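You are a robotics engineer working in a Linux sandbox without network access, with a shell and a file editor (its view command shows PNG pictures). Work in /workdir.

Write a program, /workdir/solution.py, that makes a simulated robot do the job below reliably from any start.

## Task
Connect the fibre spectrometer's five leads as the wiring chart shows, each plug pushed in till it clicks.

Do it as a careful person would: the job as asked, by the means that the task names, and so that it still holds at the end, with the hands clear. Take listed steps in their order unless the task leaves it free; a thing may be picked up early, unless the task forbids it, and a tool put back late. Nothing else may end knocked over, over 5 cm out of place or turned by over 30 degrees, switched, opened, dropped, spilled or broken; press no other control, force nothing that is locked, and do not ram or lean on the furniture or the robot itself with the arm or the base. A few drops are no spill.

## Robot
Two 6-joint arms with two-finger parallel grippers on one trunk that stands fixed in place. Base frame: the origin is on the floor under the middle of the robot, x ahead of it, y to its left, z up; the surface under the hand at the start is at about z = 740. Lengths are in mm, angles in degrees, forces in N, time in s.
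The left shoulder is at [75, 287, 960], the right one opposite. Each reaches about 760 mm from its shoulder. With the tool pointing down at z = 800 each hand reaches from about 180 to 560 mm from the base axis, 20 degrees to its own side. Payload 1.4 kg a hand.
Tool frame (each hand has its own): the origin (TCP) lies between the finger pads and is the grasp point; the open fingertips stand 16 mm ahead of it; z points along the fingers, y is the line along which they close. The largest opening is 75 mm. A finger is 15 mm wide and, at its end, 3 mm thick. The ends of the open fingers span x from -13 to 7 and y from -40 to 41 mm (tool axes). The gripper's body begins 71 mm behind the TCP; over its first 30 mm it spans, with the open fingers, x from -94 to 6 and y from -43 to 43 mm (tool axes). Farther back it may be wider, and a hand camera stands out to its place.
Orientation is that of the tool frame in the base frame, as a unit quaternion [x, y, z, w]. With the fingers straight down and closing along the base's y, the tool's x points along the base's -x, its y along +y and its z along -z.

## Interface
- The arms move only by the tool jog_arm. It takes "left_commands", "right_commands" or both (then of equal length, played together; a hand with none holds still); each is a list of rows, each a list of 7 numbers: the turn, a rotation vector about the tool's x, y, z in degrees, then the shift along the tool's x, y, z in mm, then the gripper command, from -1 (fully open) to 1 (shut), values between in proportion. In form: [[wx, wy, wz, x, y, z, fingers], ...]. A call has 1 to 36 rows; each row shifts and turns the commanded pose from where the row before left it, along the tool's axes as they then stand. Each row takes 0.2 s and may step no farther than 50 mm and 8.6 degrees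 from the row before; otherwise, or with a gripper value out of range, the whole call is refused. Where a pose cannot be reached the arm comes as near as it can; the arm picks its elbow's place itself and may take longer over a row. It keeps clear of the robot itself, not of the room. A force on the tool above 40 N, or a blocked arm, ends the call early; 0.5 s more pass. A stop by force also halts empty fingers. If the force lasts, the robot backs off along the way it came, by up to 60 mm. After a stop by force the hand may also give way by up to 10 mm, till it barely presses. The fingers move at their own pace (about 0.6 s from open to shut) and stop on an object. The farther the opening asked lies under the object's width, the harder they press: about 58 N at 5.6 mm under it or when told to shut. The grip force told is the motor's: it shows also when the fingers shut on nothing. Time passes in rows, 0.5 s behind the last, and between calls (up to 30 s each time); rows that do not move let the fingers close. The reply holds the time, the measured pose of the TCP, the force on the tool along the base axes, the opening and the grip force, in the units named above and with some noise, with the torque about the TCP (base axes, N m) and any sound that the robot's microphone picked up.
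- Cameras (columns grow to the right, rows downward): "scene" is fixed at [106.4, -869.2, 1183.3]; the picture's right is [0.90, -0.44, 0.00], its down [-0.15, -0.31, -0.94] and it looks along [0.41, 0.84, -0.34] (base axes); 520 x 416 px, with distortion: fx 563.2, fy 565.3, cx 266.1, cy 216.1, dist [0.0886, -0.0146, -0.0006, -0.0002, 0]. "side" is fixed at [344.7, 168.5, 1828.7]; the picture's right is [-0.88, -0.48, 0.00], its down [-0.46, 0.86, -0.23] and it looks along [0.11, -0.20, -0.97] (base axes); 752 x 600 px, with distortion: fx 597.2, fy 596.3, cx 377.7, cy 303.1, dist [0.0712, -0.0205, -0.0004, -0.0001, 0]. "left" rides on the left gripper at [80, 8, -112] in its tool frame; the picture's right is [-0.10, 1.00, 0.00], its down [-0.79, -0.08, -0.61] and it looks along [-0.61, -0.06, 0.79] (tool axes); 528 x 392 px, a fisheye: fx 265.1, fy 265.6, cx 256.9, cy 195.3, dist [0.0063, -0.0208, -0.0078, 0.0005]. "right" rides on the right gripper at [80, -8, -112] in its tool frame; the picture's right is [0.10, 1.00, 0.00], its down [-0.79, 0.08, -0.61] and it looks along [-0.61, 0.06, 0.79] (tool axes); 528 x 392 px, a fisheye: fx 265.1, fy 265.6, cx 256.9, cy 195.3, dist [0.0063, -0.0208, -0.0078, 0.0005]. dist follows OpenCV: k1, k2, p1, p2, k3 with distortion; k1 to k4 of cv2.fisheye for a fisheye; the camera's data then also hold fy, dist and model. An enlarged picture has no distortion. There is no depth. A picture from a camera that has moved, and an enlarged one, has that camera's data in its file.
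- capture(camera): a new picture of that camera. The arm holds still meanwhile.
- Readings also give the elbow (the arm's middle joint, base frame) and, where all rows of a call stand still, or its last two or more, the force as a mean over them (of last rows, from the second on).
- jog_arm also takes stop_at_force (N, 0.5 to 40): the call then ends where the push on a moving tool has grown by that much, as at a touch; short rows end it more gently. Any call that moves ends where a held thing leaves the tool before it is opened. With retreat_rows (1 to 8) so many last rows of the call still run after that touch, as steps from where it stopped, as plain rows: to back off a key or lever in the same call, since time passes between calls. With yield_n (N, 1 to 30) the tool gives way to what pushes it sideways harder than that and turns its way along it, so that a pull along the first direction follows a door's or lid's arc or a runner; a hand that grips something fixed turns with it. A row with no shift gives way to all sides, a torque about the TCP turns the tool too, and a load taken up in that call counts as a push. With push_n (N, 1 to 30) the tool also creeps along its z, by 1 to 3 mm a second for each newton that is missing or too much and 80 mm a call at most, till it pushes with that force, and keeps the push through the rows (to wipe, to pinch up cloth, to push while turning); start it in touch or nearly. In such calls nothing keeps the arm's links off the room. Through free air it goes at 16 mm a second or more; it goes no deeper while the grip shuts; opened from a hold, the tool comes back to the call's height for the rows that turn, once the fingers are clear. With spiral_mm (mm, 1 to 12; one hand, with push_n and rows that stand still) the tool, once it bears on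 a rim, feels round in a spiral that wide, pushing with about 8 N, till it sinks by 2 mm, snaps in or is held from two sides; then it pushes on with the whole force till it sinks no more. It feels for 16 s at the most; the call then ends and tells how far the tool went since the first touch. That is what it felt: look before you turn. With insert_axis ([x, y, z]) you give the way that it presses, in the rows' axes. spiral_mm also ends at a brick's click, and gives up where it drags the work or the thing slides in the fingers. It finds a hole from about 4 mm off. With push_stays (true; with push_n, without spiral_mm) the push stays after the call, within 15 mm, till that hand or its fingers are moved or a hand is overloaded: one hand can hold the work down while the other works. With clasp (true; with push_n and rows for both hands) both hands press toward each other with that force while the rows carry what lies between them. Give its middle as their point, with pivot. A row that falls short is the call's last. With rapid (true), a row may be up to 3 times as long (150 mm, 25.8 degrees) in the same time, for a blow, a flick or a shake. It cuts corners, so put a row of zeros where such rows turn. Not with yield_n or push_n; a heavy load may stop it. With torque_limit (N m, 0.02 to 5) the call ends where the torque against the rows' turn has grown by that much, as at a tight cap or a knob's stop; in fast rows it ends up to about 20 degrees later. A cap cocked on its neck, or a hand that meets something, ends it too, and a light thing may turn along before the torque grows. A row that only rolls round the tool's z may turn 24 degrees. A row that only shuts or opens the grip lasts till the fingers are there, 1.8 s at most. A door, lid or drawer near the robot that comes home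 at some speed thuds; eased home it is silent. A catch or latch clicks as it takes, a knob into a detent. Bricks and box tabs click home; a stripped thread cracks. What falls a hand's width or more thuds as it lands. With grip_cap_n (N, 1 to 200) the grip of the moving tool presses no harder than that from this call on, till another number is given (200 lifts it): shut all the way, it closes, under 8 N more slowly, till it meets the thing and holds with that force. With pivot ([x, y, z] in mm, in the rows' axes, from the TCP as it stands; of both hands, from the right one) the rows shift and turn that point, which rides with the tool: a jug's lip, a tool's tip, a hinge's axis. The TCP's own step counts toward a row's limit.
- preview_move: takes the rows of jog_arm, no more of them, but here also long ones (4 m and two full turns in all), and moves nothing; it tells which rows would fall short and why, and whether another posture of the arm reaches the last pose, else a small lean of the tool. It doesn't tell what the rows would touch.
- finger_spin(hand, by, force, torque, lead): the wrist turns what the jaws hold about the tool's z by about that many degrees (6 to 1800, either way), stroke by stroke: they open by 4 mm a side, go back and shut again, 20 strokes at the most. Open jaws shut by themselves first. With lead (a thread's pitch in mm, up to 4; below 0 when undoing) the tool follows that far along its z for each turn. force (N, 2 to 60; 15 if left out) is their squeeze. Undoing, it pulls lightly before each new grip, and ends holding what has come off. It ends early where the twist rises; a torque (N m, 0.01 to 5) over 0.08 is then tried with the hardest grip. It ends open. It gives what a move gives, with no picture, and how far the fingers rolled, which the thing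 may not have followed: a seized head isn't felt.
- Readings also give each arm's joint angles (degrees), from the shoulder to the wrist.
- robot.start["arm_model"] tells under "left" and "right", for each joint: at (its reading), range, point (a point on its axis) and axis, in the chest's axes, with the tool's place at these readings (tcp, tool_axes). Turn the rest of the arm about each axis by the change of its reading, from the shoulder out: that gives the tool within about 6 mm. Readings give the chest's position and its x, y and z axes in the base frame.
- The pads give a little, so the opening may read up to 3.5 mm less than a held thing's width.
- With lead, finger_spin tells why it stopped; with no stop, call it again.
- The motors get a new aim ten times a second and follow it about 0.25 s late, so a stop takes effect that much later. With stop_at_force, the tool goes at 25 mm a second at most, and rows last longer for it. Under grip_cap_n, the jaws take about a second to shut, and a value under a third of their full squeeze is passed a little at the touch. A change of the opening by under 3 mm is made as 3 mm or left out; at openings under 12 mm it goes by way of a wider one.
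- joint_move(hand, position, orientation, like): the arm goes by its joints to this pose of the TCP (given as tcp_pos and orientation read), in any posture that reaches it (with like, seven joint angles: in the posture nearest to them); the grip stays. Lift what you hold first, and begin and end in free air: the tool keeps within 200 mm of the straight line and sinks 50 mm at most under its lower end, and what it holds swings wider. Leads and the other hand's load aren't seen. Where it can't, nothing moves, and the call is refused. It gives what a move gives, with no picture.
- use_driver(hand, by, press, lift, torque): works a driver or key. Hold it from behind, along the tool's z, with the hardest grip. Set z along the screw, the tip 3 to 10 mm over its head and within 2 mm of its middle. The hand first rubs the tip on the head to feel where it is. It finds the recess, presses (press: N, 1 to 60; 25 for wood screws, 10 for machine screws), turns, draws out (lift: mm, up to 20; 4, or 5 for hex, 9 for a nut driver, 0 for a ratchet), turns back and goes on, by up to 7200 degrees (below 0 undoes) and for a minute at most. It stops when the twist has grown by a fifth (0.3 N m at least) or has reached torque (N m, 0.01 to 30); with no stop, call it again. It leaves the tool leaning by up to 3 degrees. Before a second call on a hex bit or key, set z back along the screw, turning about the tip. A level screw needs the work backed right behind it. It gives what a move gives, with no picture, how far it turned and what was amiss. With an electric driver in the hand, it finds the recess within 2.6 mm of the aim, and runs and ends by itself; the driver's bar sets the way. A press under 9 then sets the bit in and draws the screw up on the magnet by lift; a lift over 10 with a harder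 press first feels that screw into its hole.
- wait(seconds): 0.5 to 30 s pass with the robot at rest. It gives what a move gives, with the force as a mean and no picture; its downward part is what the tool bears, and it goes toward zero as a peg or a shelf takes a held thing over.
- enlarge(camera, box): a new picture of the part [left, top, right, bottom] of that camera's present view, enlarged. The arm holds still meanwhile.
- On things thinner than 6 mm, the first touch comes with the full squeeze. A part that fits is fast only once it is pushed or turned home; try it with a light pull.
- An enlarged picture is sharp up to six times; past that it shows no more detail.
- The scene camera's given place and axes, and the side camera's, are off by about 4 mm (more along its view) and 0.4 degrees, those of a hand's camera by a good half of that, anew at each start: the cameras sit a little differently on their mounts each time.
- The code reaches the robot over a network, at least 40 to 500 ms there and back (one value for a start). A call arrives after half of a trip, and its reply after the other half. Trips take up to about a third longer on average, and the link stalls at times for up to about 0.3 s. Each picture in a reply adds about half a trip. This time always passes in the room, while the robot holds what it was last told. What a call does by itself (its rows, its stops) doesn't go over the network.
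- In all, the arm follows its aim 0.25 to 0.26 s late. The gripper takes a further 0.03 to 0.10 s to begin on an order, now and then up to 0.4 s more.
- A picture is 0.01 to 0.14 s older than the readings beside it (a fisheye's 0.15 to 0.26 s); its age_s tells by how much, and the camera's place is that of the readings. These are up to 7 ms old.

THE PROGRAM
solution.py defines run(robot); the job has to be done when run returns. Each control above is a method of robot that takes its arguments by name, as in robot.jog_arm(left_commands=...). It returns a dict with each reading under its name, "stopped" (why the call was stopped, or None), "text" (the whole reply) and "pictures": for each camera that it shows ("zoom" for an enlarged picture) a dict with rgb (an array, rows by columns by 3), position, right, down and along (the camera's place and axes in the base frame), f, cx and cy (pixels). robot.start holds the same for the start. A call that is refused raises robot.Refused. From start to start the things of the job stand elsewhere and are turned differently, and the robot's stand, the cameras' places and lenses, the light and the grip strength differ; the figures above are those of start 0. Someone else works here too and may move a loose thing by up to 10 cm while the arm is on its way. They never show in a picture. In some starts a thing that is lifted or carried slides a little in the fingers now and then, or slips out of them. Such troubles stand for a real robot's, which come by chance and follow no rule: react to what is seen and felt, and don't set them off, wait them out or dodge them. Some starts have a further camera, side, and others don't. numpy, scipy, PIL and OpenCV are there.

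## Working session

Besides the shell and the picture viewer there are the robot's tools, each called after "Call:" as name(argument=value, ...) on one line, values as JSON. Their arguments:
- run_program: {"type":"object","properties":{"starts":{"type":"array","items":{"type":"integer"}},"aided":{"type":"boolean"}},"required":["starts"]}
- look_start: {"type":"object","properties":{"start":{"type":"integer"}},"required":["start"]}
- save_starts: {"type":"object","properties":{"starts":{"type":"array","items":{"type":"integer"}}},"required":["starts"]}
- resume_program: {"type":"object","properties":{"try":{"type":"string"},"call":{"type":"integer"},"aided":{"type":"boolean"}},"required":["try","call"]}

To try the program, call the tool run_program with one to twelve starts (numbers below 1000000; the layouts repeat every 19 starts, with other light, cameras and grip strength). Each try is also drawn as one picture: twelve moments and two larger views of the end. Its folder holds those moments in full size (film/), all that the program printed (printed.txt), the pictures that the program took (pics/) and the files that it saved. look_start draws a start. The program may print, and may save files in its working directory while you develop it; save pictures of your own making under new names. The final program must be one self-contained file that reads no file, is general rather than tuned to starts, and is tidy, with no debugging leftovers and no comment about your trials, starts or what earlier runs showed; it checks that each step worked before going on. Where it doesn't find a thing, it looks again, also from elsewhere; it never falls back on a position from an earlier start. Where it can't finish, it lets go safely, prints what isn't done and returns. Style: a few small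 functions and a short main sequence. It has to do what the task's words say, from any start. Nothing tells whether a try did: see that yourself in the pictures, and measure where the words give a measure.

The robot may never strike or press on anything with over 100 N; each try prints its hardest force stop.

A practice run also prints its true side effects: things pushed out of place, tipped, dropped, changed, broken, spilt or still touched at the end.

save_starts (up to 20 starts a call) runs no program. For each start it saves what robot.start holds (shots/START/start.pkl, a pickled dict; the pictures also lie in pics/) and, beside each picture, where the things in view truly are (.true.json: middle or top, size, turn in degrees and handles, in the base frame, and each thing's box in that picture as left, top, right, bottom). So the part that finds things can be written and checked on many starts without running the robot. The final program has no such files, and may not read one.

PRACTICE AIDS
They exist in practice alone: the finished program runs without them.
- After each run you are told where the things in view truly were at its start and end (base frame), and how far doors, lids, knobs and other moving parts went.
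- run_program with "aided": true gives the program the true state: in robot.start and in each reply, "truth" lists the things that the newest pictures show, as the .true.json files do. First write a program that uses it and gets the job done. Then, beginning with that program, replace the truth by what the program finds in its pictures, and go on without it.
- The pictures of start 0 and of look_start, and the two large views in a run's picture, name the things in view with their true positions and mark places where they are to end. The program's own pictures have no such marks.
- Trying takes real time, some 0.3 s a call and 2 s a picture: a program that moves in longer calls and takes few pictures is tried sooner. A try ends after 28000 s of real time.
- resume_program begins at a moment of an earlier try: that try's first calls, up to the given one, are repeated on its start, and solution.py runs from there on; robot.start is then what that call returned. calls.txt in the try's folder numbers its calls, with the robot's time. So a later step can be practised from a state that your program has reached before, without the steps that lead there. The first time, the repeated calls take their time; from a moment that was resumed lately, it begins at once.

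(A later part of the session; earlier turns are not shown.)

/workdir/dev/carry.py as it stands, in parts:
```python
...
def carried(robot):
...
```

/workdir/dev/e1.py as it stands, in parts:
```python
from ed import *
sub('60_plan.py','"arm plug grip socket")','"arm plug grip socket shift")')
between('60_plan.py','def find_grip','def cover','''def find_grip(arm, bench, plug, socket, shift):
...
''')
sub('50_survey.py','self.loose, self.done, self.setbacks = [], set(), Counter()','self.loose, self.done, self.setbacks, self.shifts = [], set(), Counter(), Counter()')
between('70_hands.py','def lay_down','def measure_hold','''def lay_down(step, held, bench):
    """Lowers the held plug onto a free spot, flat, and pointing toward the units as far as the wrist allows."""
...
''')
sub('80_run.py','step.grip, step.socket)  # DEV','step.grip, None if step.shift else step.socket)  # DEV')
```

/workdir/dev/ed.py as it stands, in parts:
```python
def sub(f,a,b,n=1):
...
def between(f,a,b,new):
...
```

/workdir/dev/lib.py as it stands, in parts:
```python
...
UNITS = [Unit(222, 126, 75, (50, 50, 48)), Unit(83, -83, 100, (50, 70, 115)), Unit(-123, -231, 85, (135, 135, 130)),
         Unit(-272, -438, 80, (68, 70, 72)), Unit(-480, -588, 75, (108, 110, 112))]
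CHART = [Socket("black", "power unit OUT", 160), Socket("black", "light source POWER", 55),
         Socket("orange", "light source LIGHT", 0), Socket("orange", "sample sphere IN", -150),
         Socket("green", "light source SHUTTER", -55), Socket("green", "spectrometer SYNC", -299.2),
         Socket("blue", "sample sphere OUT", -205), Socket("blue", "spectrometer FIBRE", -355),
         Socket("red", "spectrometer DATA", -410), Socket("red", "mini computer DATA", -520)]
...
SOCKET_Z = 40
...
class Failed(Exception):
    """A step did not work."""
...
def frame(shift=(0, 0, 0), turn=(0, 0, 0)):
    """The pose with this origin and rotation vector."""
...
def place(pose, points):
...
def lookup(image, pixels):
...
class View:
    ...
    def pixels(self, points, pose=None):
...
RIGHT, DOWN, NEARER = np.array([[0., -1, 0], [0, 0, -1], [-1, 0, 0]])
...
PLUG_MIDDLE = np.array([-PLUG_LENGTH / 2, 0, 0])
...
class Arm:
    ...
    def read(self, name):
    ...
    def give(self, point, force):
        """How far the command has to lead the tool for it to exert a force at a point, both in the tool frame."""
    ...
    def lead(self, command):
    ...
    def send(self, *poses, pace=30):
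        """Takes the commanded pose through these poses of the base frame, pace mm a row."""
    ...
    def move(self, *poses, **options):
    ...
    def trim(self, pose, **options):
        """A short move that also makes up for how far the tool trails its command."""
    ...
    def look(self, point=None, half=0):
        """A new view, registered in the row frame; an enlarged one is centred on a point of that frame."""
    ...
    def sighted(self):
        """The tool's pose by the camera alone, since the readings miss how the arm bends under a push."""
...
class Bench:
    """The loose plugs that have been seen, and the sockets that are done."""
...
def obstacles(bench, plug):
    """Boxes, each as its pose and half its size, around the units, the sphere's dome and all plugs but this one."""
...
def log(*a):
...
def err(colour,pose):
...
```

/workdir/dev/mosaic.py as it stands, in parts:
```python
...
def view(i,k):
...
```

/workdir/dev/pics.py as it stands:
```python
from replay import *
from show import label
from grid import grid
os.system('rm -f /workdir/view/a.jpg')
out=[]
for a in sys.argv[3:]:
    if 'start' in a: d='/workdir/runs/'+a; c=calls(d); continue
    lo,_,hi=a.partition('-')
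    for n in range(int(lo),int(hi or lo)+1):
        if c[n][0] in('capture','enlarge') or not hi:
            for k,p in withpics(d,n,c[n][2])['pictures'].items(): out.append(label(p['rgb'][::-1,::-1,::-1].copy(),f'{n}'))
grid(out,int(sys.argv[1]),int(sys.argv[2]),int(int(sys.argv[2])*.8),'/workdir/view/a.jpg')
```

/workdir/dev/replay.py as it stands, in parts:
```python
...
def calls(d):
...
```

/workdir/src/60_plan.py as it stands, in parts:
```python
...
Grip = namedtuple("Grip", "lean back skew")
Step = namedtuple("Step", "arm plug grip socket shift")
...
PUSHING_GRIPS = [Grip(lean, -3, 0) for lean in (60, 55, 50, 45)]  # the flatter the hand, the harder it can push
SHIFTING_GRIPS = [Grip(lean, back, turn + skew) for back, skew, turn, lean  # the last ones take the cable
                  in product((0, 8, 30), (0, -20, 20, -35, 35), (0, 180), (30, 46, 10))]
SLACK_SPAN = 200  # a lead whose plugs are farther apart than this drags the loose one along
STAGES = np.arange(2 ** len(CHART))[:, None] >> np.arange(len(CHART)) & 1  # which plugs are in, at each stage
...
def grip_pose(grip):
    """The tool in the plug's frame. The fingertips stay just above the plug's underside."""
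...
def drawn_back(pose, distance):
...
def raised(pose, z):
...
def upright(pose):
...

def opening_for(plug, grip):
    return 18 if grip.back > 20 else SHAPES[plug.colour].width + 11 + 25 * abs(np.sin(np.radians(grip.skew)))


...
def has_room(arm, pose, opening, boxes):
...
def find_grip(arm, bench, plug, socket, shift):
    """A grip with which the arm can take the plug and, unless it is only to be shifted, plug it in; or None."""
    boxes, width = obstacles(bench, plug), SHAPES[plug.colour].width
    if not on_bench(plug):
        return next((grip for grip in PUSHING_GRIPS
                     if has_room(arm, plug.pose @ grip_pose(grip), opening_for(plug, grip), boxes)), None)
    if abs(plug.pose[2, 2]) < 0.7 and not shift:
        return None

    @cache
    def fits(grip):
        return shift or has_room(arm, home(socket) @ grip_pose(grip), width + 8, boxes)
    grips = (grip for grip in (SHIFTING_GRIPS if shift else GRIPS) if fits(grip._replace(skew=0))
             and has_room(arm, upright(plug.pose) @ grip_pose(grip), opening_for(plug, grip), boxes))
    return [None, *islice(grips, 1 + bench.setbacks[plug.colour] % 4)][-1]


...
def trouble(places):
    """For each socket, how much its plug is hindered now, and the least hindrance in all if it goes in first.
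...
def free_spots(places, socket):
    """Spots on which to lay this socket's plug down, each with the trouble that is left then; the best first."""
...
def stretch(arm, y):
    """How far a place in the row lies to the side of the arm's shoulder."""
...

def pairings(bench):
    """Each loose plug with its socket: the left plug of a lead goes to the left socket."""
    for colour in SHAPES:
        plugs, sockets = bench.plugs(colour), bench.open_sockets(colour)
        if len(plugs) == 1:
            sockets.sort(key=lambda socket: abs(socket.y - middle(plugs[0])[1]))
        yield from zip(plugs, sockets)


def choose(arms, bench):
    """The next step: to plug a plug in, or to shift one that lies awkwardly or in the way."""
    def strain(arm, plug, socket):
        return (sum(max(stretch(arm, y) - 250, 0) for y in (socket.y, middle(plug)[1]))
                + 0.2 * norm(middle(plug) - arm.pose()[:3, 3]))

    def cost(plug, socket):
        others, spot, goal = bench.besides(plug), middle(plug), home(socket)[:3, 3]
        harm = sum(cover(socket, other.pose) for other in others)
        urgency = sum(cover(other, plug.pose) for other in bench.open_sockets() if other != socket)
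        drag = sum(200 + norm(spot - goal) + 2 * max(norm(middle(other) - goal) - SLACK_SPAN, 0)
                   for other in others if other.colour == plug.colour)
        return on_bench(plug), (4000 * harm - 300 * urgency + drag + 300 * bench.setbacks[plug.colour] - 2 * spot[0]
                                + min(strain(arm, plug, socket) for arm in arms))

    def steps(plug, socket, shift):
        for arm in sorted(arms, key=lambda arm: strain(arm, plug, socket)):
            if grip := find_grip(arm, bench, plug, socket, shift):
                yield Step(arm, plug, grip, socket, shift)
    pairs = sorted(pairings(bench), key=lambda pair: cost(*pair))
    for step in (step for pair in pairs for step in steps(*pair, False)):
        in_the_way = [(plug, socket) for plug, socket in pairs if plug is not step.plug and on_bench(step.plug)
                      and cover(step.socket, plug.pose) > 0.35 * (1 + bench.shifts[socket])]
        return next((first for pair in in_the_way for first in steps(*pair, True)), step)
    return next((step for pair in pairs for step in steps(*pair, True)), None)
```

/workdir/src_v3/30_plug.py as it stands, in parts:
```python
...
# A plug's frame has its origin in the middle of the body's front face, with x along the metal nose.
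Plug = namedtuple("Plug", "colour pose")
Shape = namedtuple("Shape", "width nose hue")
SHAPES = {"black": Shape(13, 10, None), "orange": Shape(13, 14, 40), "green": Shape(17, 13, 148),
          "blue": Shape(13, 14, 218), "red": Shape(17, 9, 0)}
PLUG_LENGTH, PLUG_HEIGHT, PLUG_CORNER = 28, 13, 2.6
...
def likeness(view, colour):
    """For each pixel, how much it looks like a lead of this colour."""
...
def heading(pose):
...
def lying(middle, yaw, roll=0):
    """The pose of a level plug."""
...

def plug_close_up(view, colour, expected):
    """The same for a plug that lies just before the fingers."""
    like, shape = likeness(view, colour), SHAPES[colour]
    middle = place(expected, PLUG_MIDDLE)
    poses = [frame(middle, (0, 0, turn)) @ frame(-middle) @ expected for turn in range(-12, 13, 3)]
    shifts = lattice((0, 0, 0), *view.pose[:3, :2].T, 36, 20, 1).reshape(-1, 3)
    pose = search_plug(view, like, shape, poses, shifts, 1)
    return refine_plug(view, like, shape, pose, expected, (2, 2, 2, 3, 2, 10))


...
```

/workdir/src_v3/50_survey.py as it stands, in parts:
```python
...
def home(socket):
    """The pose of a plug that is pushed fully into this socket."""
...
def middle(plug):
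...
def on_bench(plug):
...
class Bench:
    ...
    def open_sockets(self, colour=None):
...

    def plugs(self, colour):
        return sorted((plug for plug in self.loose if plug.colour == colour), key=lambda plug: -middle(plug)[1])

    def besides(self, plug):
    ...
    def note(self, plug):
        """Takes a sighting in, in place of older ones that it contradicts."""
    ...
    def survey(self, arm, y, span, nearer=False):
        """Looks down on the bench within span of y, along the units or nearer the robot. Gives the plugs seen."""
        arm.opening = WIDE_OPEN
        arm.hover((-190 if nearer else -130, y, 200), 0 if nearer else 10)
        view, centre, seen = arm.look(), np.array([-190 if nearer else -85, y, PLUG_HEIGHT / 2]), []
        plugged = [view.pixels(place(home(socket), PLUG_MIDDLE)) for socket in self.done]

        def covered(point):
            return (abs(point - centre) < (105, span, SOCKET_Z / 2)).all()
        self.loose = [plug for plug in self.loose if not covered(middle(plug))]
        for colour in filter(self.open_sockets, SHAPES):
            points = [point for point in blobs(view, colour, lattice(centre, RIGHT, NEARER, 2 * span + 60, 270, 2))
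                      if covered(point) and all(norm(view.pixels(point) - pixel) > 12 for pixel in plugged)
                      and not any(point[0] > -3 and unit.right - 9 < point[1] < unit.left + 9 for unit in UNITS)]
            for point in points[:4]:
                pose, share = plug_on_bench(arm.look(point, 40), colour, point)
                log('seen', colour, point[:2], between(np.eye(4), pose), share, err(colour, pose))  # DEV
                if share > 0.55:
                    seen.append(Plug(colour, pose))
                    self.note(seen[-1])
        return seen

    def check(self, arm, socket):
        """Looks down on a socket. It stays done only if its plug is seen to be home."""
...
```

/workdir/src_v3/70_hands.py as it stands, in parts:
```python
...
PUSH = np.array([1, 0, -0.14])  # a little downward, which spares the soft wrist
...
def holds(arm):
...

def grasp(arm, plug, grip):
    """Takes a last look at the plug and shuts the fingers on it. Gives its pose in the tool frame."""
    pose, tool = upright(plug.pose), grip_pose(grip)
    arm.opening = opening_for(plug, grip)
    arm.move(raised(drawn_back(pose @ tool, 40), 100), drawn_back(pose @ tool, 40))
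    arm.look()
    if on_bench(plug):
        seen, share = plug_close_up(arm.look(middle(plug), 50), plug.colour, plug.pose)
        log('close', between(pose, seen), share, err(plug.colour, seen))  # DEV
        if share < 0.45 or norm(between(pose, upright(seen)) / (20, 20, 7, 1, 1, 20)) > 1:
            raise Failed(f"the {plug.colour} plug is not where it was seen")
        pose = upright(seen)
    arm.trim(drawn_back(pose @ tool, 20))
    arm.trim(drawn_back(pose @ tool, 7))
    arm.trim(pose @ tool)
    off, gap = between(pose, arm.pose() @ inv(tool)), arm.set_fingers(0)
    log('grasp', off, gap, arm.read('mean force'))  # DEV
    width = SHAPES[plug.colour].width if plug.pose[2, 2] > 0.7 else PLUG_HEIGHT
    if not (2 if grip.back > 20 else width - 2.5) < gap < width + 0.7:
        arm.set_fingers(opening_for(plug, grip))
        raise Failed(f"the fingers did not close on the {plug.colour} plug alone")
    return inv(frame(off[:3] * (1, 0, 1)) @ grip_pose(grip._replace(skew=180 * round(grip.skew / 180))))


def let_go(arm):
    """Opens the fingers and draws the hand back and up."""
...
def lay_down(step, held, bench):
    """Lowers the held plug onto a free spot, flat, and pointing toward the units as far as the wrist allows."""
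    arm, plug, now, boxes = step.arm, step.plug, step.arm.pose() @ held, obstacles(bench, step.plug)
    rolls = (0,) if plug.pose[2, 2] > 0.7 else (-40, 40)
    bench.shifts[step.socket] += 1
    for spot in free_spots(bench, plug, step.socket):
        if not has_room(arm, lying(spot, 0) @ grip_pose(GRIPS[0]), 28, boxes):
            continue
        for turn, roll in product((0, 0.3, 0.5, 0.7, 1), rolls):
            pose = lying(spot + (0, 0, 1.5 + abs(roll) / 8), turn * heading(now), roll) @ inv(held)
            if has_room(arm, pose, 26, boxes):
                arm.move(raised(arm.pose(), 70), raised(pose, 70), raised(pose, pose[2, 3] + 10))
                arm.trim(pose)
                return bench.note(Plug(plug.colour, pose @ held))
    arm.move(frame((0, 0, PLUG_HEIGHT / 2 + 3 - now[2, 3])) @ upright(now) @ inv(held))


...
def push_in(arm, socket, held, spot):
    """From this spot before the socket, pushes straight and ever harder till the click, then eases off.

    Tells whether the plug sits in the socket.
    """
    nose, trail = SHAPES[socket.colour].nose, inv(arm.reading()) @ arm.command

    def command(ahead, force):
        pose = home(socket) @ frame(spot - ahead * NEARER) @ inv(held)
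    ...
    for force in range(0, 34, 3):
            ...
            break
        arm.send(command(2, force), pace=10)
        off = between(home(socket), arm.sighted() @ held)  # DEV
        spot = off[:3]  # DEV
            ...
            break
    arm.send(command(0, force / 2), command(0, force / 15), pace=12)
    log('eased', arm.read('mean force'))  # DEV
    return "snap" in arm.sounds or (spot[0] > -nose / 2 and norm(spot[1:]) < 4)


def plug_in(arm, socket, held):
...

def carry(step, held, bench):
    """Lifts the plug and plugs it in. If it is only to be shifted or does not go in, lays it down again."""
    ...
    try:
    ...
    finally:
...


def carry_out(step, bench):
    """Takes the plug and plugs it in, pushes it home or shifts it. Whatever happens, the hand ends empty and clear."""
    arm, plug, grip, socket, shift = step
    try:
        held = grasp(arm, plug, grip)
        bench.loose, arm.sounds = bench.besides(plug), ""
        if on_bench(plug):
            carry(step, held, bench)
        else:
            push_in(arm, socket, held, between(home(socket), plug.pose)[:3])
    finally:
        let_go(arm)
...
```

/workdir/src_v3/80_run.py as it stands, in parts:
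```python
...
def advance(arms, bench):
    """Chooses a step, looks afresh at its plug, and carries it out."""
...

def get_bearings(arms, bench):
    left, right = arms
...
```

```bash
cd /workdir/dev; python3 - <<'E'
from replay import *
c=calls('/workdir/runs/018_start33')
print([(n,c[n-1][2].get(c[n][1]['camera']+'_tcp_pos')) for n in range(595,800) if c[n][0]=='capture'][:22])
E
python3 pics.py 4 330 018_start33 598-640
```

```text
[(597, [378.6, 119.3, 939.5]), (601, [381.5, -58.9, 941.6]), (605, [376.0, -236.5, 937.1]), (609, [376.6, -412.6, 937.5]), (614, [316.7, 491.8, 939.2]), (618, [317.7, 305.4, 936.8]), (622, [316.6, 120.0, 937.8]), (627, [320.9, -59.7, 943.2]), (631, [315.7, -233.9, 939.6]), (635, [315.3, -411.1, 940.4]), (639, [468.1, 23.3, 859.7]), (644, [371.0, 555.4, 942.5]), (648, [377.7, 367.3, 939.7]), (652, [377.5, 182.5, 939.5]), (656, [381.6, -0.4, 941.6]), (660, [375.8, -177.7, 938.3]), (664, [374.9, -352.9, 937.9]), (669, [313.3, 552.7, 940.8]), (673, [316.3, 367.1, 936.5]), (677, [317.3, 181.5, 937.6]), (682, [322.3, 0.5, 942.6]), (686, [316.5, -177.0, 940.5])]
```

View /workdir/view/a.jpg

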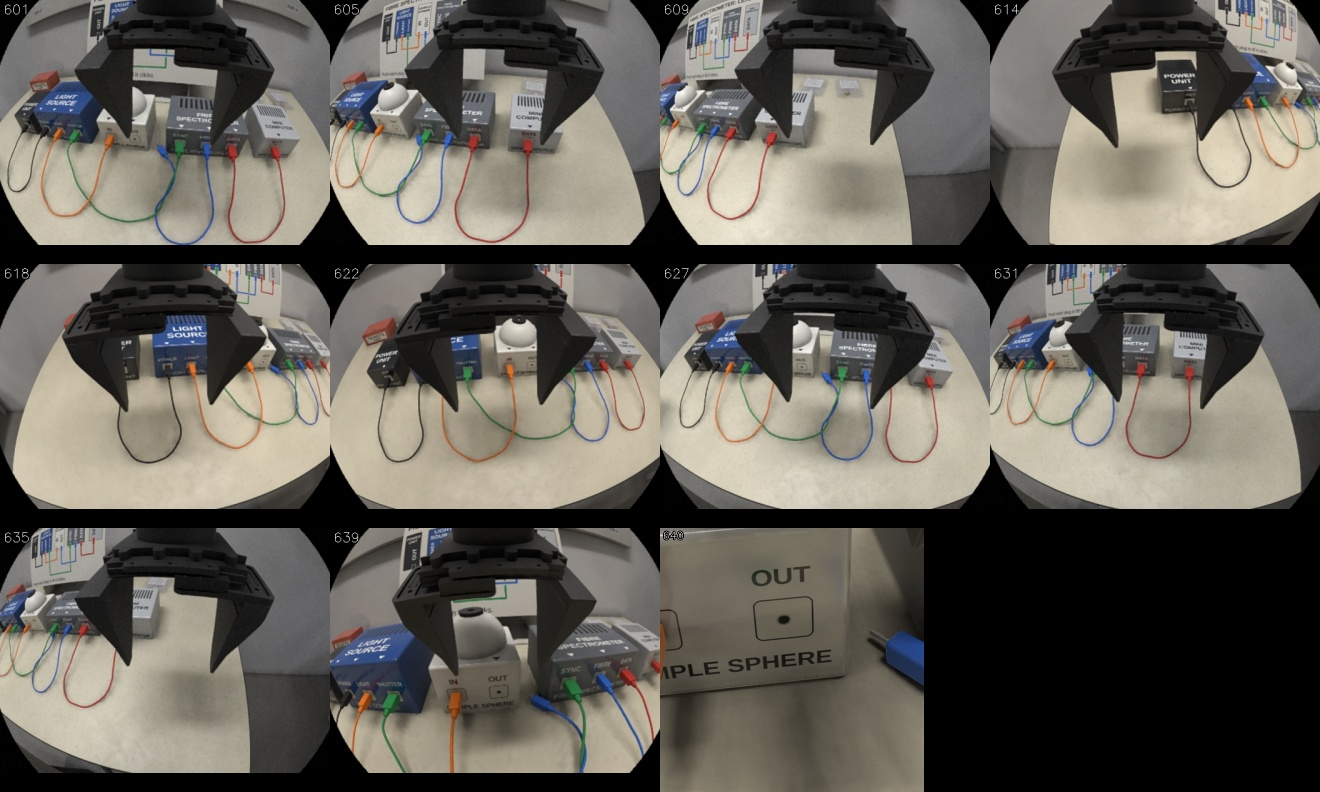

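```bash
cd /workdir/dev; cat > /tmp/e.py <<'E'
from ed import *
# --- seeing
sub('30_plug.py','Plug = namedtuple("Plug", "colour pose")','Plug = namedtuple("Plug", "colour pose tail", defaults=[{}])')
sub('30_plug.py','def plug_close_up(view, colour, expected):','''def trace_tail(view, colour, pose):
    """For places so far back along a lying plug's cable, the pose that the plug would have in line with it there."""
    backs = np.arange(25, 125, 5)
    angles = heading(pose) + np.repeat(list(product(range(-8, 9, 2), repeat=4)), 5, axis=1).cumsum(1)
    ways = np.stack([np.cos(np.radians(angles)), np.sin(np.radians(angles)), 0 * angles], -1)
    courses = place(pose, 35.5 * NEARER) * (1, 1, 0.5) - 5 * ways.cumsum(1)
    best = lookup(likeness(view, colour), view.pixels(courses)).sum(1).argmax()
    return {back: lying((*(point + (back + 1.5) * way)[:2], PLUG_HEIGHT / 2 - 1), angle)
            for back, point, way, angle in zip(backs, courses[best], ways[best], angles[best])}


def plug_close_up(view, colour, expected):''')
sub('30_plug.py','"""The same for a plug that lies just before the fingers."""','"""The pose of a plug that lies just before the fingers, and the share of its outline that agrees."""')
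sub('30_plug.py','36, 20, 1)','36, 12, 1)')
sub('50_survey.py','unit.right - 9 < point[1] < unit.left + 9','unit.right - 2 < point[1] < unit.left + 2')
sub('50_survey.py','seen.append(Plug(colour, pose))','seen.append(Plug(colour, pose, trace_tail(view, colour, pose)))')
sub('50_survey.py','''    def plugs(self, colour):
        return sorted((plug for plug in self.loose if plug.colour == colour), key=lambda plug: -middle(plug)[1])
''','''    def pairings(self):
        """The loose plug for each socket that has one: the left plug of a lead goes to the left socket."""
        pairs = {}
        for colour in SHAPES:
            plugs = sorted((plug for plug in self.loose if plug.colour == colour), key=lambda plug: -middle(plug)[1])
            sockets = self.open_sockets(colour)
            if len(plugs) == 1:
                sockets.sort(key=lambda socket: abs(socket.y - middle(plugs[0])[1]))
            pairs.update(zip(sockets, plugs))
        return pairs

    def places(self):
        return [plug and plug.pose for plug in map(self.pairings().get, CHART)]
''')
# --- planning
sub('60_plan.py','''SHIFTING_GRIPS = [Grip(lean, back, turn + skew) for back, skew, turn, lean  # the last ones take the cable
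                  in product((0, 8, 30), (0, -20, 20, -35, 35), (0, 180), (30, 46, 10))]
''','''SHIFTING_GRIPS = [Grip(lean, back, turn + skew) for back, skew, turn, lean  # the later ones take the cable
                  in product((0, 8, 30, 60, 90, 120), (0, -20, 20, -35, 35), (0, 180), (30, 46, 10))]
''')
sub('60_plan.py','''def opening_for(plug, grip):
    return 18 if grip.back > 20 else''','''def on_cable(grip):
    return grip.back > 20


def anchor(plug, grip):
    """The level pose to which a grip is fitted."""
    return plug.tail.get(grip.back, upright(plug.pose))


def opening_for(plug, grip):
    return 18 if on_cable(grip) else''')
sub('60_plan.py','has_room(arm, upright(plug.pose) @ grip_pose(grip), opening_for(plug, grip), boxes))','''has_room(arm, anchor(plug, grip) @ grip_pose(grip), opening_for(plug, grip),
                          boxes + on_cable(grip) * cables))''')
sub('60_plan.py','''        return None

    @cache
    def fits''','''        return None
    cables = [(frame((-70, done.y, 0)), (70, 5, SOCKET_Z)) for done in bench.done]

    @cache
    def fits''')
between('60_plan.py','def pairings(bench):',None,'''def choose(arms, bench):
    """The next step: to plug a plug in, or to shift one that lies awkwardly or in the way."""
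    plugs, places, options = bench.pairings(), bench.places(), []
    totals = dict(zip(CHART, trouble(places)[1]))
    least = min(totals.values())

    def strain(arm, socket):
        spot = middle(plugs[socket])
        return sum(max(stretch(arm, y) - 250, 0) for y in (socket.y, spot[1])) + 0.2 * norm(spot - arm.pose()[:3, 3])
    for socket, plug in plugs.items():
        effort = (10 * on_bench(plug) + 0.1 * bench.setbacks[plug.colour] + 0.02 * len(bench.open_sockets(plug.colour))
                  + min(strain(arm, socket) for arm in arms) / 5000)
        shifted = free_spots(places, socket)[0][0] if least > SHIFT_COST else least
        options += [(effort + totals[socket], socket, False),
                    (effort + (shifted if shifted < least else totals[socket])
                     + SHIFT_COST * (1 + bench.shifts[socket]), socket, on_bench(plug))]
    for _, socket, shift in sorted(options):
        for arm in sorted(arms, key=lambda arm: strain(arm, socket)):
            if grip := find_grip(arm, bench, plugs[socket], socket, shift):
                log('plan', least, _ - 10, trouble(places)[0][CHART.index(socket)])  # DEV
                return Step(arm, plugs[socket], grip, socket, shift)
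    return None


''')
sub('60_plan.py','SLACK_SPAN = 200','SHIFT_COST = 0.3  # how much hindrance a shift has to save\nSLACK_SPAN = 200')
# --- handling
between('70_hands.py','def grasp(arm, plug, grip):','    arm.trim(drawn_back(pose @ tool, 20))','''def grasp(arm, plug, grip, insist):
    """Takes a last look at the plug and shuts the fingers on it. Gives its pose in the tool frame.

    To insist is to go by the look from above alone if the last look shows nothing clear.
    """
    pose, tool = anchor(plug, grip), grip_pose(grip)
    arm.opening = opening_for(plug, grip)
    arm.move(raised(drawn_back(pose @ tool, 40), 100), drawn_back(pose @ tool, 40))
    arm.look()
    if on_bench(plug) and not on_cable(grip):
        seen, share = plug_close_up(arm.look(middle(plug), 50), plug.colour, plug.pose)
        log('close', between(pose, seen), share, err(plug.colour, seen))  # DEV
        if share > 0.45 and norm(between(pose, upright(seen)) / (20, 20, 7, 1, 1, 20)) < 1:
            pose = upright(seen)
        elif not insist:
            raise Failed(f"the {plug.colour} plug is not where it was seen")
''')
sub('70_hands.py','(2 if grip.back > 20 else','(2 if on_cable(grip) else')
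sub('70_hands.py','''    bench.shifts[step.socket] += 1
    for spot in free_spots(bench, plug, step.socket):
''','''    for _, spot in free_spots(bench.places(), step.socket):
''')
sub('70_hands.py','''                return bench.note(Plug(plug.colour, pose @ held))
    arm.move(''','''                return
    arm.move(''')
sub('70_hands.py','''    arm.send(command(0, force / 2), command(0, force / 15), pace=12)
''','''    firmly = [command(2, force + 3)] * 4 if "snap" in arm.sounds and force < 22 else []
    arm.send(*firmly, command(0, force / 2), command(0, force / 15), pace=12)
''')
between('70_hands.py','def carry(step, held, bench):',None,'''def pull_out(arm, held):
    """Draws a plug that doesn't go home out of its socket."""
    for force in range(6, 31, 6):
        arm.send(arm.command @ arm.give(held[:3, 3], -6 * held[:3, :3] @ PUSH), pace=10)
        if (arm.sighted() @ held)[0, 3] < -6:
            break
    arm.move(frame(45 * NEARER) @ arm.pose(), pace=10)


def carry(step, held, bench):
    """Lifts the plug and plugs it in. If it is only to be shifted or does not go in, lays it down again."""
    arm, plugged = step.arm, False
    try:
        clear = drawn_back(arm.pose(), 40)
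        arm.move(clear, raised(clear, 70), pace=15)
        if not step.shift:
            plug_in(arm, step.socket, held)
            plugged = True
    finally:
        if holds(arm) and not plugged:
            lay_down(step, held, bench)


def carry_out(step, bench):
    """Takes the plug and plugs it in, pushes it home or shifts it. Whatever happens, the hand ends empty and clear."""
    arm, plug, grip, socket, shift = step
    again = bench.setbacks[plug.colour] % 2 == 1
    bench.shifts[socket] += shift
    try:
        held, arm.sounds = grasp(arm, plug, grip, again), ""
        if on_cable(grip):
            arm.trim(frame((-70, 0, 12)) @ arm.pose(), pace=10)
        elif on_bench(plug):
            carry(step, held, bench)
        elif again:
            pull_out(arm, held)
            carry(step, held, bench)
        else:
            push_in(arm, socket, held, between(home(socket), plug.pose)[:3])
    finally:
        bench.loose = bench.besides(plug)
        let_go(arm)
    if not shift:
        if "snap" in arm.sounds or not on_bench(plug):
            bench.done.add(socket)
        bench.check(arm, socket)
        if socket not in bench.done and not on_bench(plug):
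            raise Failed(f"the {plug.colour} plug did not click into {socket.name}")


''')
between('80_run.py','    try:\n        carry_out','def get_bearings','''    try:
        carry_out(step, bench)
    except Failed:
        bench.setbacks[step.plug.colour] += 1
        raise
    finally:
        if step.socket not in bench.done:
            bench.survey(step.arm, step.arm.pose()[1, 3], 150)


''')
E
python3 - < /tmp/e.py; python3 build.py; python3 lint.py; sed -n 1,45p ../src/80_run.py; cat brief.py
```

```text
unused []
# ---------------------------------------------------------------- the job

def search(arms, bench):
    """Looks for missing plugs: in their sockets, then all over the bench, from a little elsewhere each time."""
    for socket in bench.open_sockets():
        bench.check(nearer_arm(arms, socket.y), socket)
    bench.setbacks["search"] += 1
    for nearer, y in product((False, True), np.arange(250, -700, -180) + 60 * (bench.setbacks["search"] % 3 - 1)):
        bench.survey(nearer_arm(arms, y), y, 130, nearer)
        if choose(arms, bench):
            return


def advance(arms, bench):
    """Chooses a step, looks afresh at its plug, and carries it out."""
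    seen = []
    for _ in range(4):
        step = choose(arms, bench)
        if step is None:
            return search(arms, bench)
        make_way(arms, step.arm)
        if not on_bench(step.plug) or any(plug is step.plug for plug in seen):
            break
        x, y, _ = middle(step.plug)
        seen += bench.survey(step.arm, y, 70, x < -180)
    log('STEP', step.arm.side, step.plug.colour, middle(step.plug), heading(step.plug.pose), step.grip, None if step.shift else step.socket)  # DEV
    try:
        carry_out(step, bench)
    except Failed:
        bench.setbacks[step.plug.colour] += 1
        raise
    finally:
        if step.socket not in bench.done:
            bench.survey(step.arm, step.arm.pose()[1, 3], 150)


def get_bearings(arms, bench):
    left, right = arms
    calibrate(make_way(arms, left), UNITS[1], 180)
    for y in (160, -80):
        bench.survey(left, y, 125)
    calibrate(make_way(arms, right), UNITS[3], place(inv(left.base), (0, -355, 0))[1])
    for y in (-320, -560):
        bench.survey(right, y, 125)

import sys,re
for d in sys.argv[1:]:
    L=open(f'/workdir/runs/{d}/log.txt').read().splitlines(); out=[]; cur=''; F=None
    def nums(s): return [float(x) for x in re.findall(r'-?\d+\.?\d*',s)]
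    for l in L:
        m=re.match(r'\[(\d+) (\d+)s\] (\S+) ?(.*)',l)
        if not m: cur+=' |'+l; continue
        n,t,k,r=m.groups(); r=re.sub(' +',' ',r)
        if k=='STEP':
            out.append(cur); w=r.split(); v=nums(r); s=re.search("name='(.*?)'",r)
            cur=f"{n} {w[0][0]} {w[1]} ({v[0]:.0f},{v[1]:.0f},{v[3]:.0f}) G{v[4]:.0f},{v[5]:.0f},{v[6]:.0f} {s.group(1).split()[-1] if s else 'SHIFT'}"
        elif k=='close': v=nums(r); cur+=f" c({v[0]:.0f},{v[1]:.0f},{v[5]:.0f} {v[6]:.1f})"
        elif k=='hand': v=nums(r); cur+=f" h({v[0]:.0f},{v[2]:.1f},{v[4]:.0f} {v[6]:.1f})"
        elif k=='F': F=nums(r)
        elif k=='eased' and F: cur+=f" F{F[0]:.0f}@{F[1]:.1f}({F[7]:.0f},{F[9]:.0f})"; F=None
        elif k=='!!': cur+=' !'+r.replace(' None','')[:60]
        elif k=='check': v=nums(r); cur+=f" k{v[0]:.1f}/{v[6]:.1f}" if v[6]>0 else ' k-'
        elif k in('seen','tip','grasp','left','right'): pass
        else: cur+=f' [{n} {k} {r[:50]}]'
    print(d); print('\n'.join(o for o in out+[cur] if o))
```

```bash
cd /workdir/dev; cat > /tmp/e.py <<'E'
from ed import *
between('70_hands.py','        arm.send(command(2, force), pace=10)',"    log('eased'",'''        clicked = "snap" in arm.sounds
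        arm.send(command(2, force), pace=10)
        off = between(home(socket), arm.sighted() @ held)  # DEV
        spot = off[:3]  # DEV
        #FINAL spot = between(home(socket), arm.sighted() @ held)[:3]
        log('F', force, off, arm.read('mean force'), round(arm.lead(arm.command)))  # DEV
        if clicked or norm(arm.read("mean force")) > (24 if "snap" in arm.sounds else 33):
            break
    arm.send(command(0, force / 2), command(0, force / 15), pace=12)
''')
sub('70_hands.py','ever harder till the click, then eases off.','ever harder till just past the click, then eases off.')
between('70_hands.py','def carry_out(step, bench):',None,'''def carry_out(step, bench):
    """Takes the plug and plugs it in, pushes it home or shifts it. Whatever happens, the hand ends empty and clear."""
    arm, plug, grip, socket, _ = step
    again = bench.setbacks[plug.colour] % 2 == 1
    try:
        held = grasp(arm, plug, grip, again)
        if on_cable(grip):
            arm.trim(frame((-70, 0, 12)) @ arm.pose(), pace=10)
        elif on_bench(plug):
            carry(step, held, bench)
        elif again:
            pull_out(arm, held)
            carry(step, held, bench)
        else:
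            push_in(arm, socket, held, between(home(socket), plug.pose)[:3])
    finally:
        let_go(arm)


def attempt(step, bench):
    """Carries a step out and looks at what has come of it. A plug that wasn't heard to click gets a second push."""
    arm, plug, _, socket, shift = step
    arm.sounds, worked = "", True
    try:
        carry_out(step, bench)
    except Failed as reason:
        log('FAILED', reason)  # DEV
        print(f"Trying again: {reason}.")
        worked = False
    bench.loose = bench.besides(plug)
    if shift:
        bench.shifts[socket] += 1
    else:
        if "snap" in arm.sounds or (worked and not on_bench(plug)):
            bench.done.add(socket)
        bench.check(arm, socket)
    if socket not in bench.done:
        bench.setbacks[plug.colour] += not (worked and on_bench(plug))
        bench.survey(arm, (arm.pose()[1, 3] + middle(plug)[1]) / 2, 150)


''')
between('80_run.py','    try:\n        carry_out','def get_bearings','''    attempt(step, bench)


''')
sub('70_hands.py','for force in range(6, 31, 6):','for _ in range(5):')
E
python3 - < /tmp/e.py; sed -i "s/elif k in('seen',/elif k=='plan': v=nums(r); pl=f' P{v[2]:.1f}' if v[2]>.25 else ''\n        elif k in('seen',/; s/else 'SHIFT'}\"/else 'SHIFT'}\"+pl/; s/cur=''; F=None/cur=''; F=None; pl=''/" brief.py
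cat > x_go.py <<'E'
def run(robot):
    arms,bench=carried(robot)
    for _ in range(5):
        if bench.open_sockets(): advance(arms,bench)
    print(bench.open_sockets())
E
grep -n "check power" ../runs/018_start33/log.txt | head -1 | cut -c1-50;  python3 carry.py 018_start33 584 x_go.py && python3 lint.py
```

```text
170:[581 739s] check power unit OUT [ 1.24 -0.02 -
Trying again: the black plug is not where it was seen.
Trying again: the black plug is not where it was seen.
['[581 739s] check power unit OUT [ 1.24 -0.02 -0.01 -1.36 -0.22 -0.33] 0.71', '[585 745s] end']
unused []
```

Call:
resume_program(try="018_start33", call=584)

```text
start 33: the program ran to its end; ended at 1059 s after 202 calls; force stops 0; side effects: none; picture: runs/021_start33/film.png
truly, at the start (base frame, mm): power lead middle [381.0, 499.0, 743.0]; black plug middle [508.0, 496.0, 746.0], turned -113.0 degrees; black plug middle [470.0, 408.0, 746.0], turned -113.0 degrees; fibre lead middle [351.0, 212.0, 743.0]; orange plug middle [475.0, 248.0, 746.0], turned -95.0 degrees; orange plug middle [466.0, 153.0, 746.0], turned -95.0 degrees; shutter lead middle [291.0, 33.0, 743.0]; green plug middle [383.0, 126.0, 746.0], turned -67.0 degrees; green plug middle [419.0, 35.0, 746.0], turned -66.0 degrees; fibre lead middle [337.0, -73.0, 743.0]; blue plug middle [446.0, -6.0, 746.0], turned -83.0 degrees; blue plug middle [464.0, -101.0, 746.0], turned -82.0 degrees; data lead middle [339.0, -237.0, 743.0]; red plug middle [458.0, -192.0, 746.0], turned -92.0 degrees; red plug middle [455.0, -288.0, 746.0], turned -92.0 degrees
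truly, at the end (base frame, mm): power lead middle [375.0, 340.0, 757.0]; black plug middle [491.0, 395.0, 779.0], turned -90.0 degrees; black plug middle [491.0, 290.0, 780.0], turned -90.0 degrees; fibre lead middle [376.0, 160.0, 758.0]; orange plug middle [492.0, 235.0, 780.0], turned -90.0 degrees; orange plug middle [493.0, 85.0, 780.0], turned -90.0 degrees; shutter lead middle [389.0, 49.0, 756.0]; green plug middle [491.0, 180.0, 780.0], turned -90.0 degrees; green plug middle [492.0, -65.0, 780.0], turned -91.0 degrees; fibre lead middle [386.0, -84.0, 755.0]; blue plug middle [506.0, -26.0, 748.0], turned -55.0 degrees; blue plug middle [493.0, -120.0, 780.0], turned -90.0 degrees; data lead middle [375.0, -226.0, 758.0]; red plug middle [489.0, -175.0, 780.0], turned -90.0 degrees; red plug middle [490.0, -285.0, 780.0], turned -90.0 degrees
[Socket(colour='blue', name='sample sphere OUT', y=-205)]
```

```bash
cd /workdir; grep -v wider runs/021_start33/log.txt | cut -c1-130 | head -12; cd dev; n=$(grep -m1 "seen blue" ../runs/021_start33/log.txt | sed 's/\[\([0-9]*\).*/\1/'); python3 pics.py 2 600 021_start33 $((n-1))-$n
```

```text
[7 750s] check sample sphere OUT [-6.  0.  0.  0.  0.  0.] 0
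[24 777s] seen blue [   1. -264.] [  11.19 -254.19    6.23   -1.08    6.62   35.15] 1.0 
[27 777s] plan 1.0 1.35 1.0
[30 777s] plan 1.0 1.35 1.0
[36 792s] seen blue [   1.   -264.22] [  10.92 -254.33    6.54   -0.84    7.01   35.16] 1.0 
[40 798s] check sample sphere OUT [-6.  0.  0.  0.  0.  0.] 0
[57 828s] seen blue [   1. -264.] [  10.69 -254.4     6.79   -0.71    7.08   35.17] 1.0 
[96 892s] check sample sphere OUT [-6.5  0.   0.   0.   0.   0. ] 0
[109 910s] seen blue [   1. -266.] [  10.48 -254.03    7.21   -0.7     7.05   35.42] 1.0 
[109 910s] plan 1.01 1.36 1.01
[109 910s] plan 1.01 1.36 1.01
[114 917s] seen blue [   1.   -264.12] [  10.68 -254.3     6.59   -1.13    7.16   35.03] 1.0 
```

View /workdir/view/a.jpg

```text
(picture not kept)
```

```bash
cd /workdir/dev; cat > gc.py <<'E'
import numpy as np,collections
from lib import *
class A:
    reaches=staticmethod(lambda p:True)
b=Bench(); b.done=set(CHART)-{CHART[6]}
def fits(plug,g,cab=True):
    boxes=obstacles(b,plug); cables=[(frame((-70,d.y,0)),(70,5,SOCKET_Z)) for d in b.done]
    boxes=[x for x in boxes+(g.back>25)*cab*cables if abs(x[0][1,3]-plug.pose[1,3])<200]
    op=(14 if g.back>25 else 18 if g.back>15 else 24)+(10 if g.back>15 else 25)*abs(np.sin(np.radians(g.skew)))
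    return has_room(A,plug.pose@grip_pose(g),op,boxes)
G=[Grip(l,bk,t+s) for bk,s,t,l in product((0,8,20,30,60,90,120),(0,-20,20,-35,35,-55,55),(0,180),(30,46,10,58))]
p=Plug('blue',frame((10.9,-254.3,6.5),(0,0,35.2)))
print([tuple(g) for g in G if g.back<60 and fits(p,g)])
rng=np.random.default_rng(0); R=[]
while len(R)<150:
    pose=lying((rng.uniform(-45,10),rng.uniform(-420,60),6.5),rng.uniform(-85,85)); q=place(pose,list(product((-60,-28,-14,0),(-6,6),(0,)))+[(14,0,0)])
    if any(((q[:,0]>0)&(q[:,1]>u.right)&(q[:,1]<u.left)).any() for u in UNITS): continue
    R.append((pose,[g for g in G if fits(Plug('blue',pose),g)]))
for name,f in dict(body=lambda g:g.back<10 and abs((g.skew+90)%180-90)<40 and g.lean<50,old=lambda g:g.back!=20 and abs((g.skew+90)%180-90)<40 and g.lean<50,near=lambda g:g.back<40,boot=lambda g:g.back<25,no58=lambda g:g.lean<50,all=lambda g:1).items():
    print(name,sum(any(map(f,gs)) for _,gs in R))
print([(*place(p,PLUG_MIDDLE)[:2].round().tolist(),round(heading(p))) for p,gs in R if not gs])
E
mv gc.py gcov.py; python3 gcov.py
```

```text
[]
body 95
old 135
near 138
boot 137
no58 145
all 149
[(-3.0, -263.0, 61)]
```

```bash
cd /workdir/dev; cat > /tmp/e.py <<'E'
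from ed import *
between('60_plan.py','def choose(arms, bench):',None,'''def options(bench):
    """What could be done next, as its cost, the socket, its plug, and whether that is only to be shifted.

    The last resort is to take a plug out again that keeps the fingers from a loose one.
    """
    places = bench.places()
    totals = dict(zip(CHART, trouble(places)[1]))
    least = min(totals.values())
    for socket, plug in bench.pairings().items():
        effort = 0.1 * bench.setbacks[plug.colour] + 0.02 * len(bench.open_sockets(plug.colour))
        yield effort + totals[socket] if on_bench(plug) else -1, socket, plug, False
        shifted = free_spots(places, socket)[0][0] if least > SHIFT_COST else least
        effort += SHIFT_COST * (1 + bench.shifts[socket])
        yield effort + (shifted if shifted < least else totals[socket]), socket, plug, True
        for other in bench.done:
            if (distance := norm(middle(plug) - home(other)[:3, 3])) < 70:
                yield 100 + distance, other, Plug(other.colour, home(other)), True


def choose(arms, bench):
    """The cheapest step for which an arm has a grip, or None."""
    def cost(candidate):
        (trouble_left, socket, plug, _), arm = candidate
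        strain = sum(max(stretch(arm, y) - 250, 0) for y in (socket.y, middle(plug)[1]))
        return 5000 * trouble_left + strain + 0.2 * norm(middle(plug) - arm.pose()[:3, 3])
    for (_, socket, plug, shift), arm in sorted(product(options(bench), arms), key=cost):
        if grip := find_grip(arm, bench, plug, socket, shift):
            log('plan', 0, _, trouble(bench.places())[0][CHART.index(socket)])  # DEV
            return Step(arm, plug, grip, socket, shift)
    return None


''')
sub('70_hands.py','''    arm, plug, grip, socket, _ = step
    again''','''    arm, plug, grip, socket, shift = step
    again''')
sub('70_hands.py','        elif again:\n','        elif again or shift:\n')
sub('70_hands.py','"""Draws a plug that doesn\'t go home out of its socket."""','"""Pulls ever harder till the plug comes out of its socket."""')
sub('70_hands.py','''    arm.sounds, worked = "", True
''','''    arm.sounds, worked = "", True
    bench.done.discard(socket)
    bench.note(plug)
''')
E
python3 - < /tmp/e.py; sed -i 's/range(5)/range(7)/' x_go.py; python3 carry.py 018_start33 584 x_go.py | tail -1 && python3 lint.py
```

```text
['[581 739s] check power unit OUT [ 1.24 -0.02 -0.01 -1.36 -0.22 -0.33] 0.71', '[585 745s] end']
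unused []
```

Call:
resume_program(try="018_start33", call=584)

```text
start 33: the program ran to its end; ended at 958 s after 153 calls; force stops 0; side effects: none; picture: runs/022_start33/film.png
truly, at the start (base frame, mm): power lead middle [381.0, 499.0, 743.0]; black plug middle [508.0, 496.0, 746.0], turned -113.0 degrees; black plug middle [470.0, 408.0, 746.0], turned -113.0 degrees; fibre lead middle [351.0, 212.0, 743.0]; orange plug middle [475.0, 248.0, 746.0], turned -95.0 degrees; orange plug middle [466.0, 153.0, 746.0], turned -95.0 degrees; shutter lead middle [291.0, 33.0, 743.0]; green plug middle [383.0, 126.0, 746.0], turned -67.0 degrees; green plug middle [419.0, 35.0, 746.0], turned -66.0 degrees; fibre lead middle [337.0, -73.0, 743.0]; blue plug middle [446.0, -6.0, 746.0], turned -83.0 degrees; blue plug middle [464.0, -101.0, 746.0], turned -82.0 degrees; data lead middle [339.0, -237.0, 743.0]; red plug middle [458.0, -192.0, 746.0], turned -92.0 degrees; red plug middle [455.0, -288.0, 746.0], turned -92.0 degrees
truly, at the end (base frame, mm): power lead middle [375.0, 340.0, 757.0]; black plug middle [491.0, 395.0, 779.0], turned -90.0 degrees; black plug middle [491.0, 290.0, 780.0], turned -90.0 degrees; fibre lead middle [376.0, 161.0, 759.0]; orange plug middle [492.0, 235.0, 780.0], turned -90.0 degrees; orange plug middle [493.0, 85.0, 780.0], turned -90.0 degrees; shutter lead middle [388.0, 57.0, 756.0]; green plug middle [491.0, 180.0, 780.0], turned -89.0 degrees; green plug middle [492.0, -65.0, 780.0], turned -90.0 degrees; fibre lead middle [378.0, -47.0, 756.0]; blue plug middle [493.0, 31.0, 780.0], turned -90.0 degrees; blue plug middle [493.0, -120.0, 780.0], turned -90.0 degrees; data lead middle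 [375.0, -226.0, 758.0]; red plug middle [489.0, -175.0, 780.0], turned -90.0 degrees; red plug middle [490.0, -285.0, 780.0], turned -90.0 degrees; wiring chart middle [786.0, 46.0, 916.0], turned -92.0 degrees
Trying again: the right arm could not finish a move.
[]
```

```bash
cd /workdir; python3 dev/brief.py 022_start33 | cut -c1-400; sed -n '/STEP/,$p' runs/022_start33/log.txt | grep -v ' F ' | cut -c1-200 | head -30
```

```text
022_start33
 k-
35 r green (-14,-299,0) G60,-3,0 SHIFT !pop !None stopped in row 3 (right hand): the arm was blocked (han [58 FAILED the right arm could not finish a move]
70 r blue (-52,-298,-29) G46,0,0 OUT P0.4 c(3,-1,0 1.0) h(1,0.6,-1 0.7) !snap F12@0.8(-20,7) k0.3/1.0
112 r green (-49,-256,-7) G46,4,0 SYNC c(1,-1,-0 1.0) h(0,0.8,6 0.6) !snap F18@1.3(-27,8) k0.1/1.0 [153 real 257.77 cpu 20.63]
[35 799s] STEP right green [ -14.  -299.2   40. ] 0.0 Grip(lean=60, back=-3, skew=0) None
[42 811s] grasp [ 0.58  1.25  0.71  0.02 -0.13  0.03] 16.1 [-3.23 -1.45  2.42]
[53 825s] !! pop None
[56 831s] !! None stopped in row 3 (right hand): the arm was blocked (hand on something outside); the commanded pose is now the measured one
[58 835s] FAILED the right arm could not finish a move
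[63 839s] seen green [ -57.   -250.28] [ -42.87 -249.73    5.91   -0.37    2.45    1.48] 0.98 
[64 839s] seen blue [ -53.   -296.28] [ -39.75 -304.71    5.9     0.15    0.54  -29.01] 1.0 
[64 839s] plan 0 0.58 0.42
[69 844s] seen green [ -55.   -249.92] [ -42.6  -249.38    5.45    0.29    2.99    1.54] 0.77 
[70 844s] seen blue [ -51.   -297.92] [ -40.01 -304.33    6.3     0.      0.34  -29.02] 1.0 
[70 844s] plan 0 0.58 0.42
[70 844s] STEP right blue [ -52.25 -297.54    6.38] -29.02 Grip(lean=46, back=0, skew=0) Socket(colour='blue', name='sample sphere OUT', y=-205)
[74 851s] close [ 2.69 -0.85 -0.15  0.08 -0.58  0.34] 1.0 
[78 858s] grasp [ 0.71  0.92  0.74  0.21 -0.02  0.31] 12.0 [-0.55 -0.39  0.78]
[81 863s] hand [ 0.87  0.34  0.55 -0.03 -0.55  0.02] 0.7 12.0 
[97 884s] !! snap None
[101 889s] eased [-2.68 -1.    2.67]
[107 896s] check sample sphere OUT [ 0.35  1.2  -0.03  0.52  0.16  0.17] 1.0
[107 896s] plan 0 0.26 0.14
[112 902s] seen green [ -49.   -255.75] [ -35.28 -258.16    5.01    2.79    6.22   -7.07] 0.92 
[112 902s] plan 0 0.24 0.12
[112 902s] STEP right green [ -49.09 -256.48    6.56] -6.94 Grip(lean=46, back=4, skew=0) Socket(colour='green', name='spectrometer SYNC', y=-299.2)
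[116 908s] close [ 1.19 -0.52  0.97  0.43  6.88 -0.49] 0.96 
[120 914s] grasp [-0.3   0.16  0.56  0.07  0.02 -0.03] 16.1 [-1.12 -1.22  0.61]
[123 919s] hand [ 0.45  0.25  0.85 -0.11  6.27 -0.01] 0.63 16.1 
[143 944s] !! snap None
[147 949s] eased [-3.4  -0.54  3.17]
[153 957s] check spectrometer SYNC [ 0.05 -0.7   0.02  0.05 -0.14 -0.  ] 0.97
[153 957s] real 257.77 cpu 20.63
```

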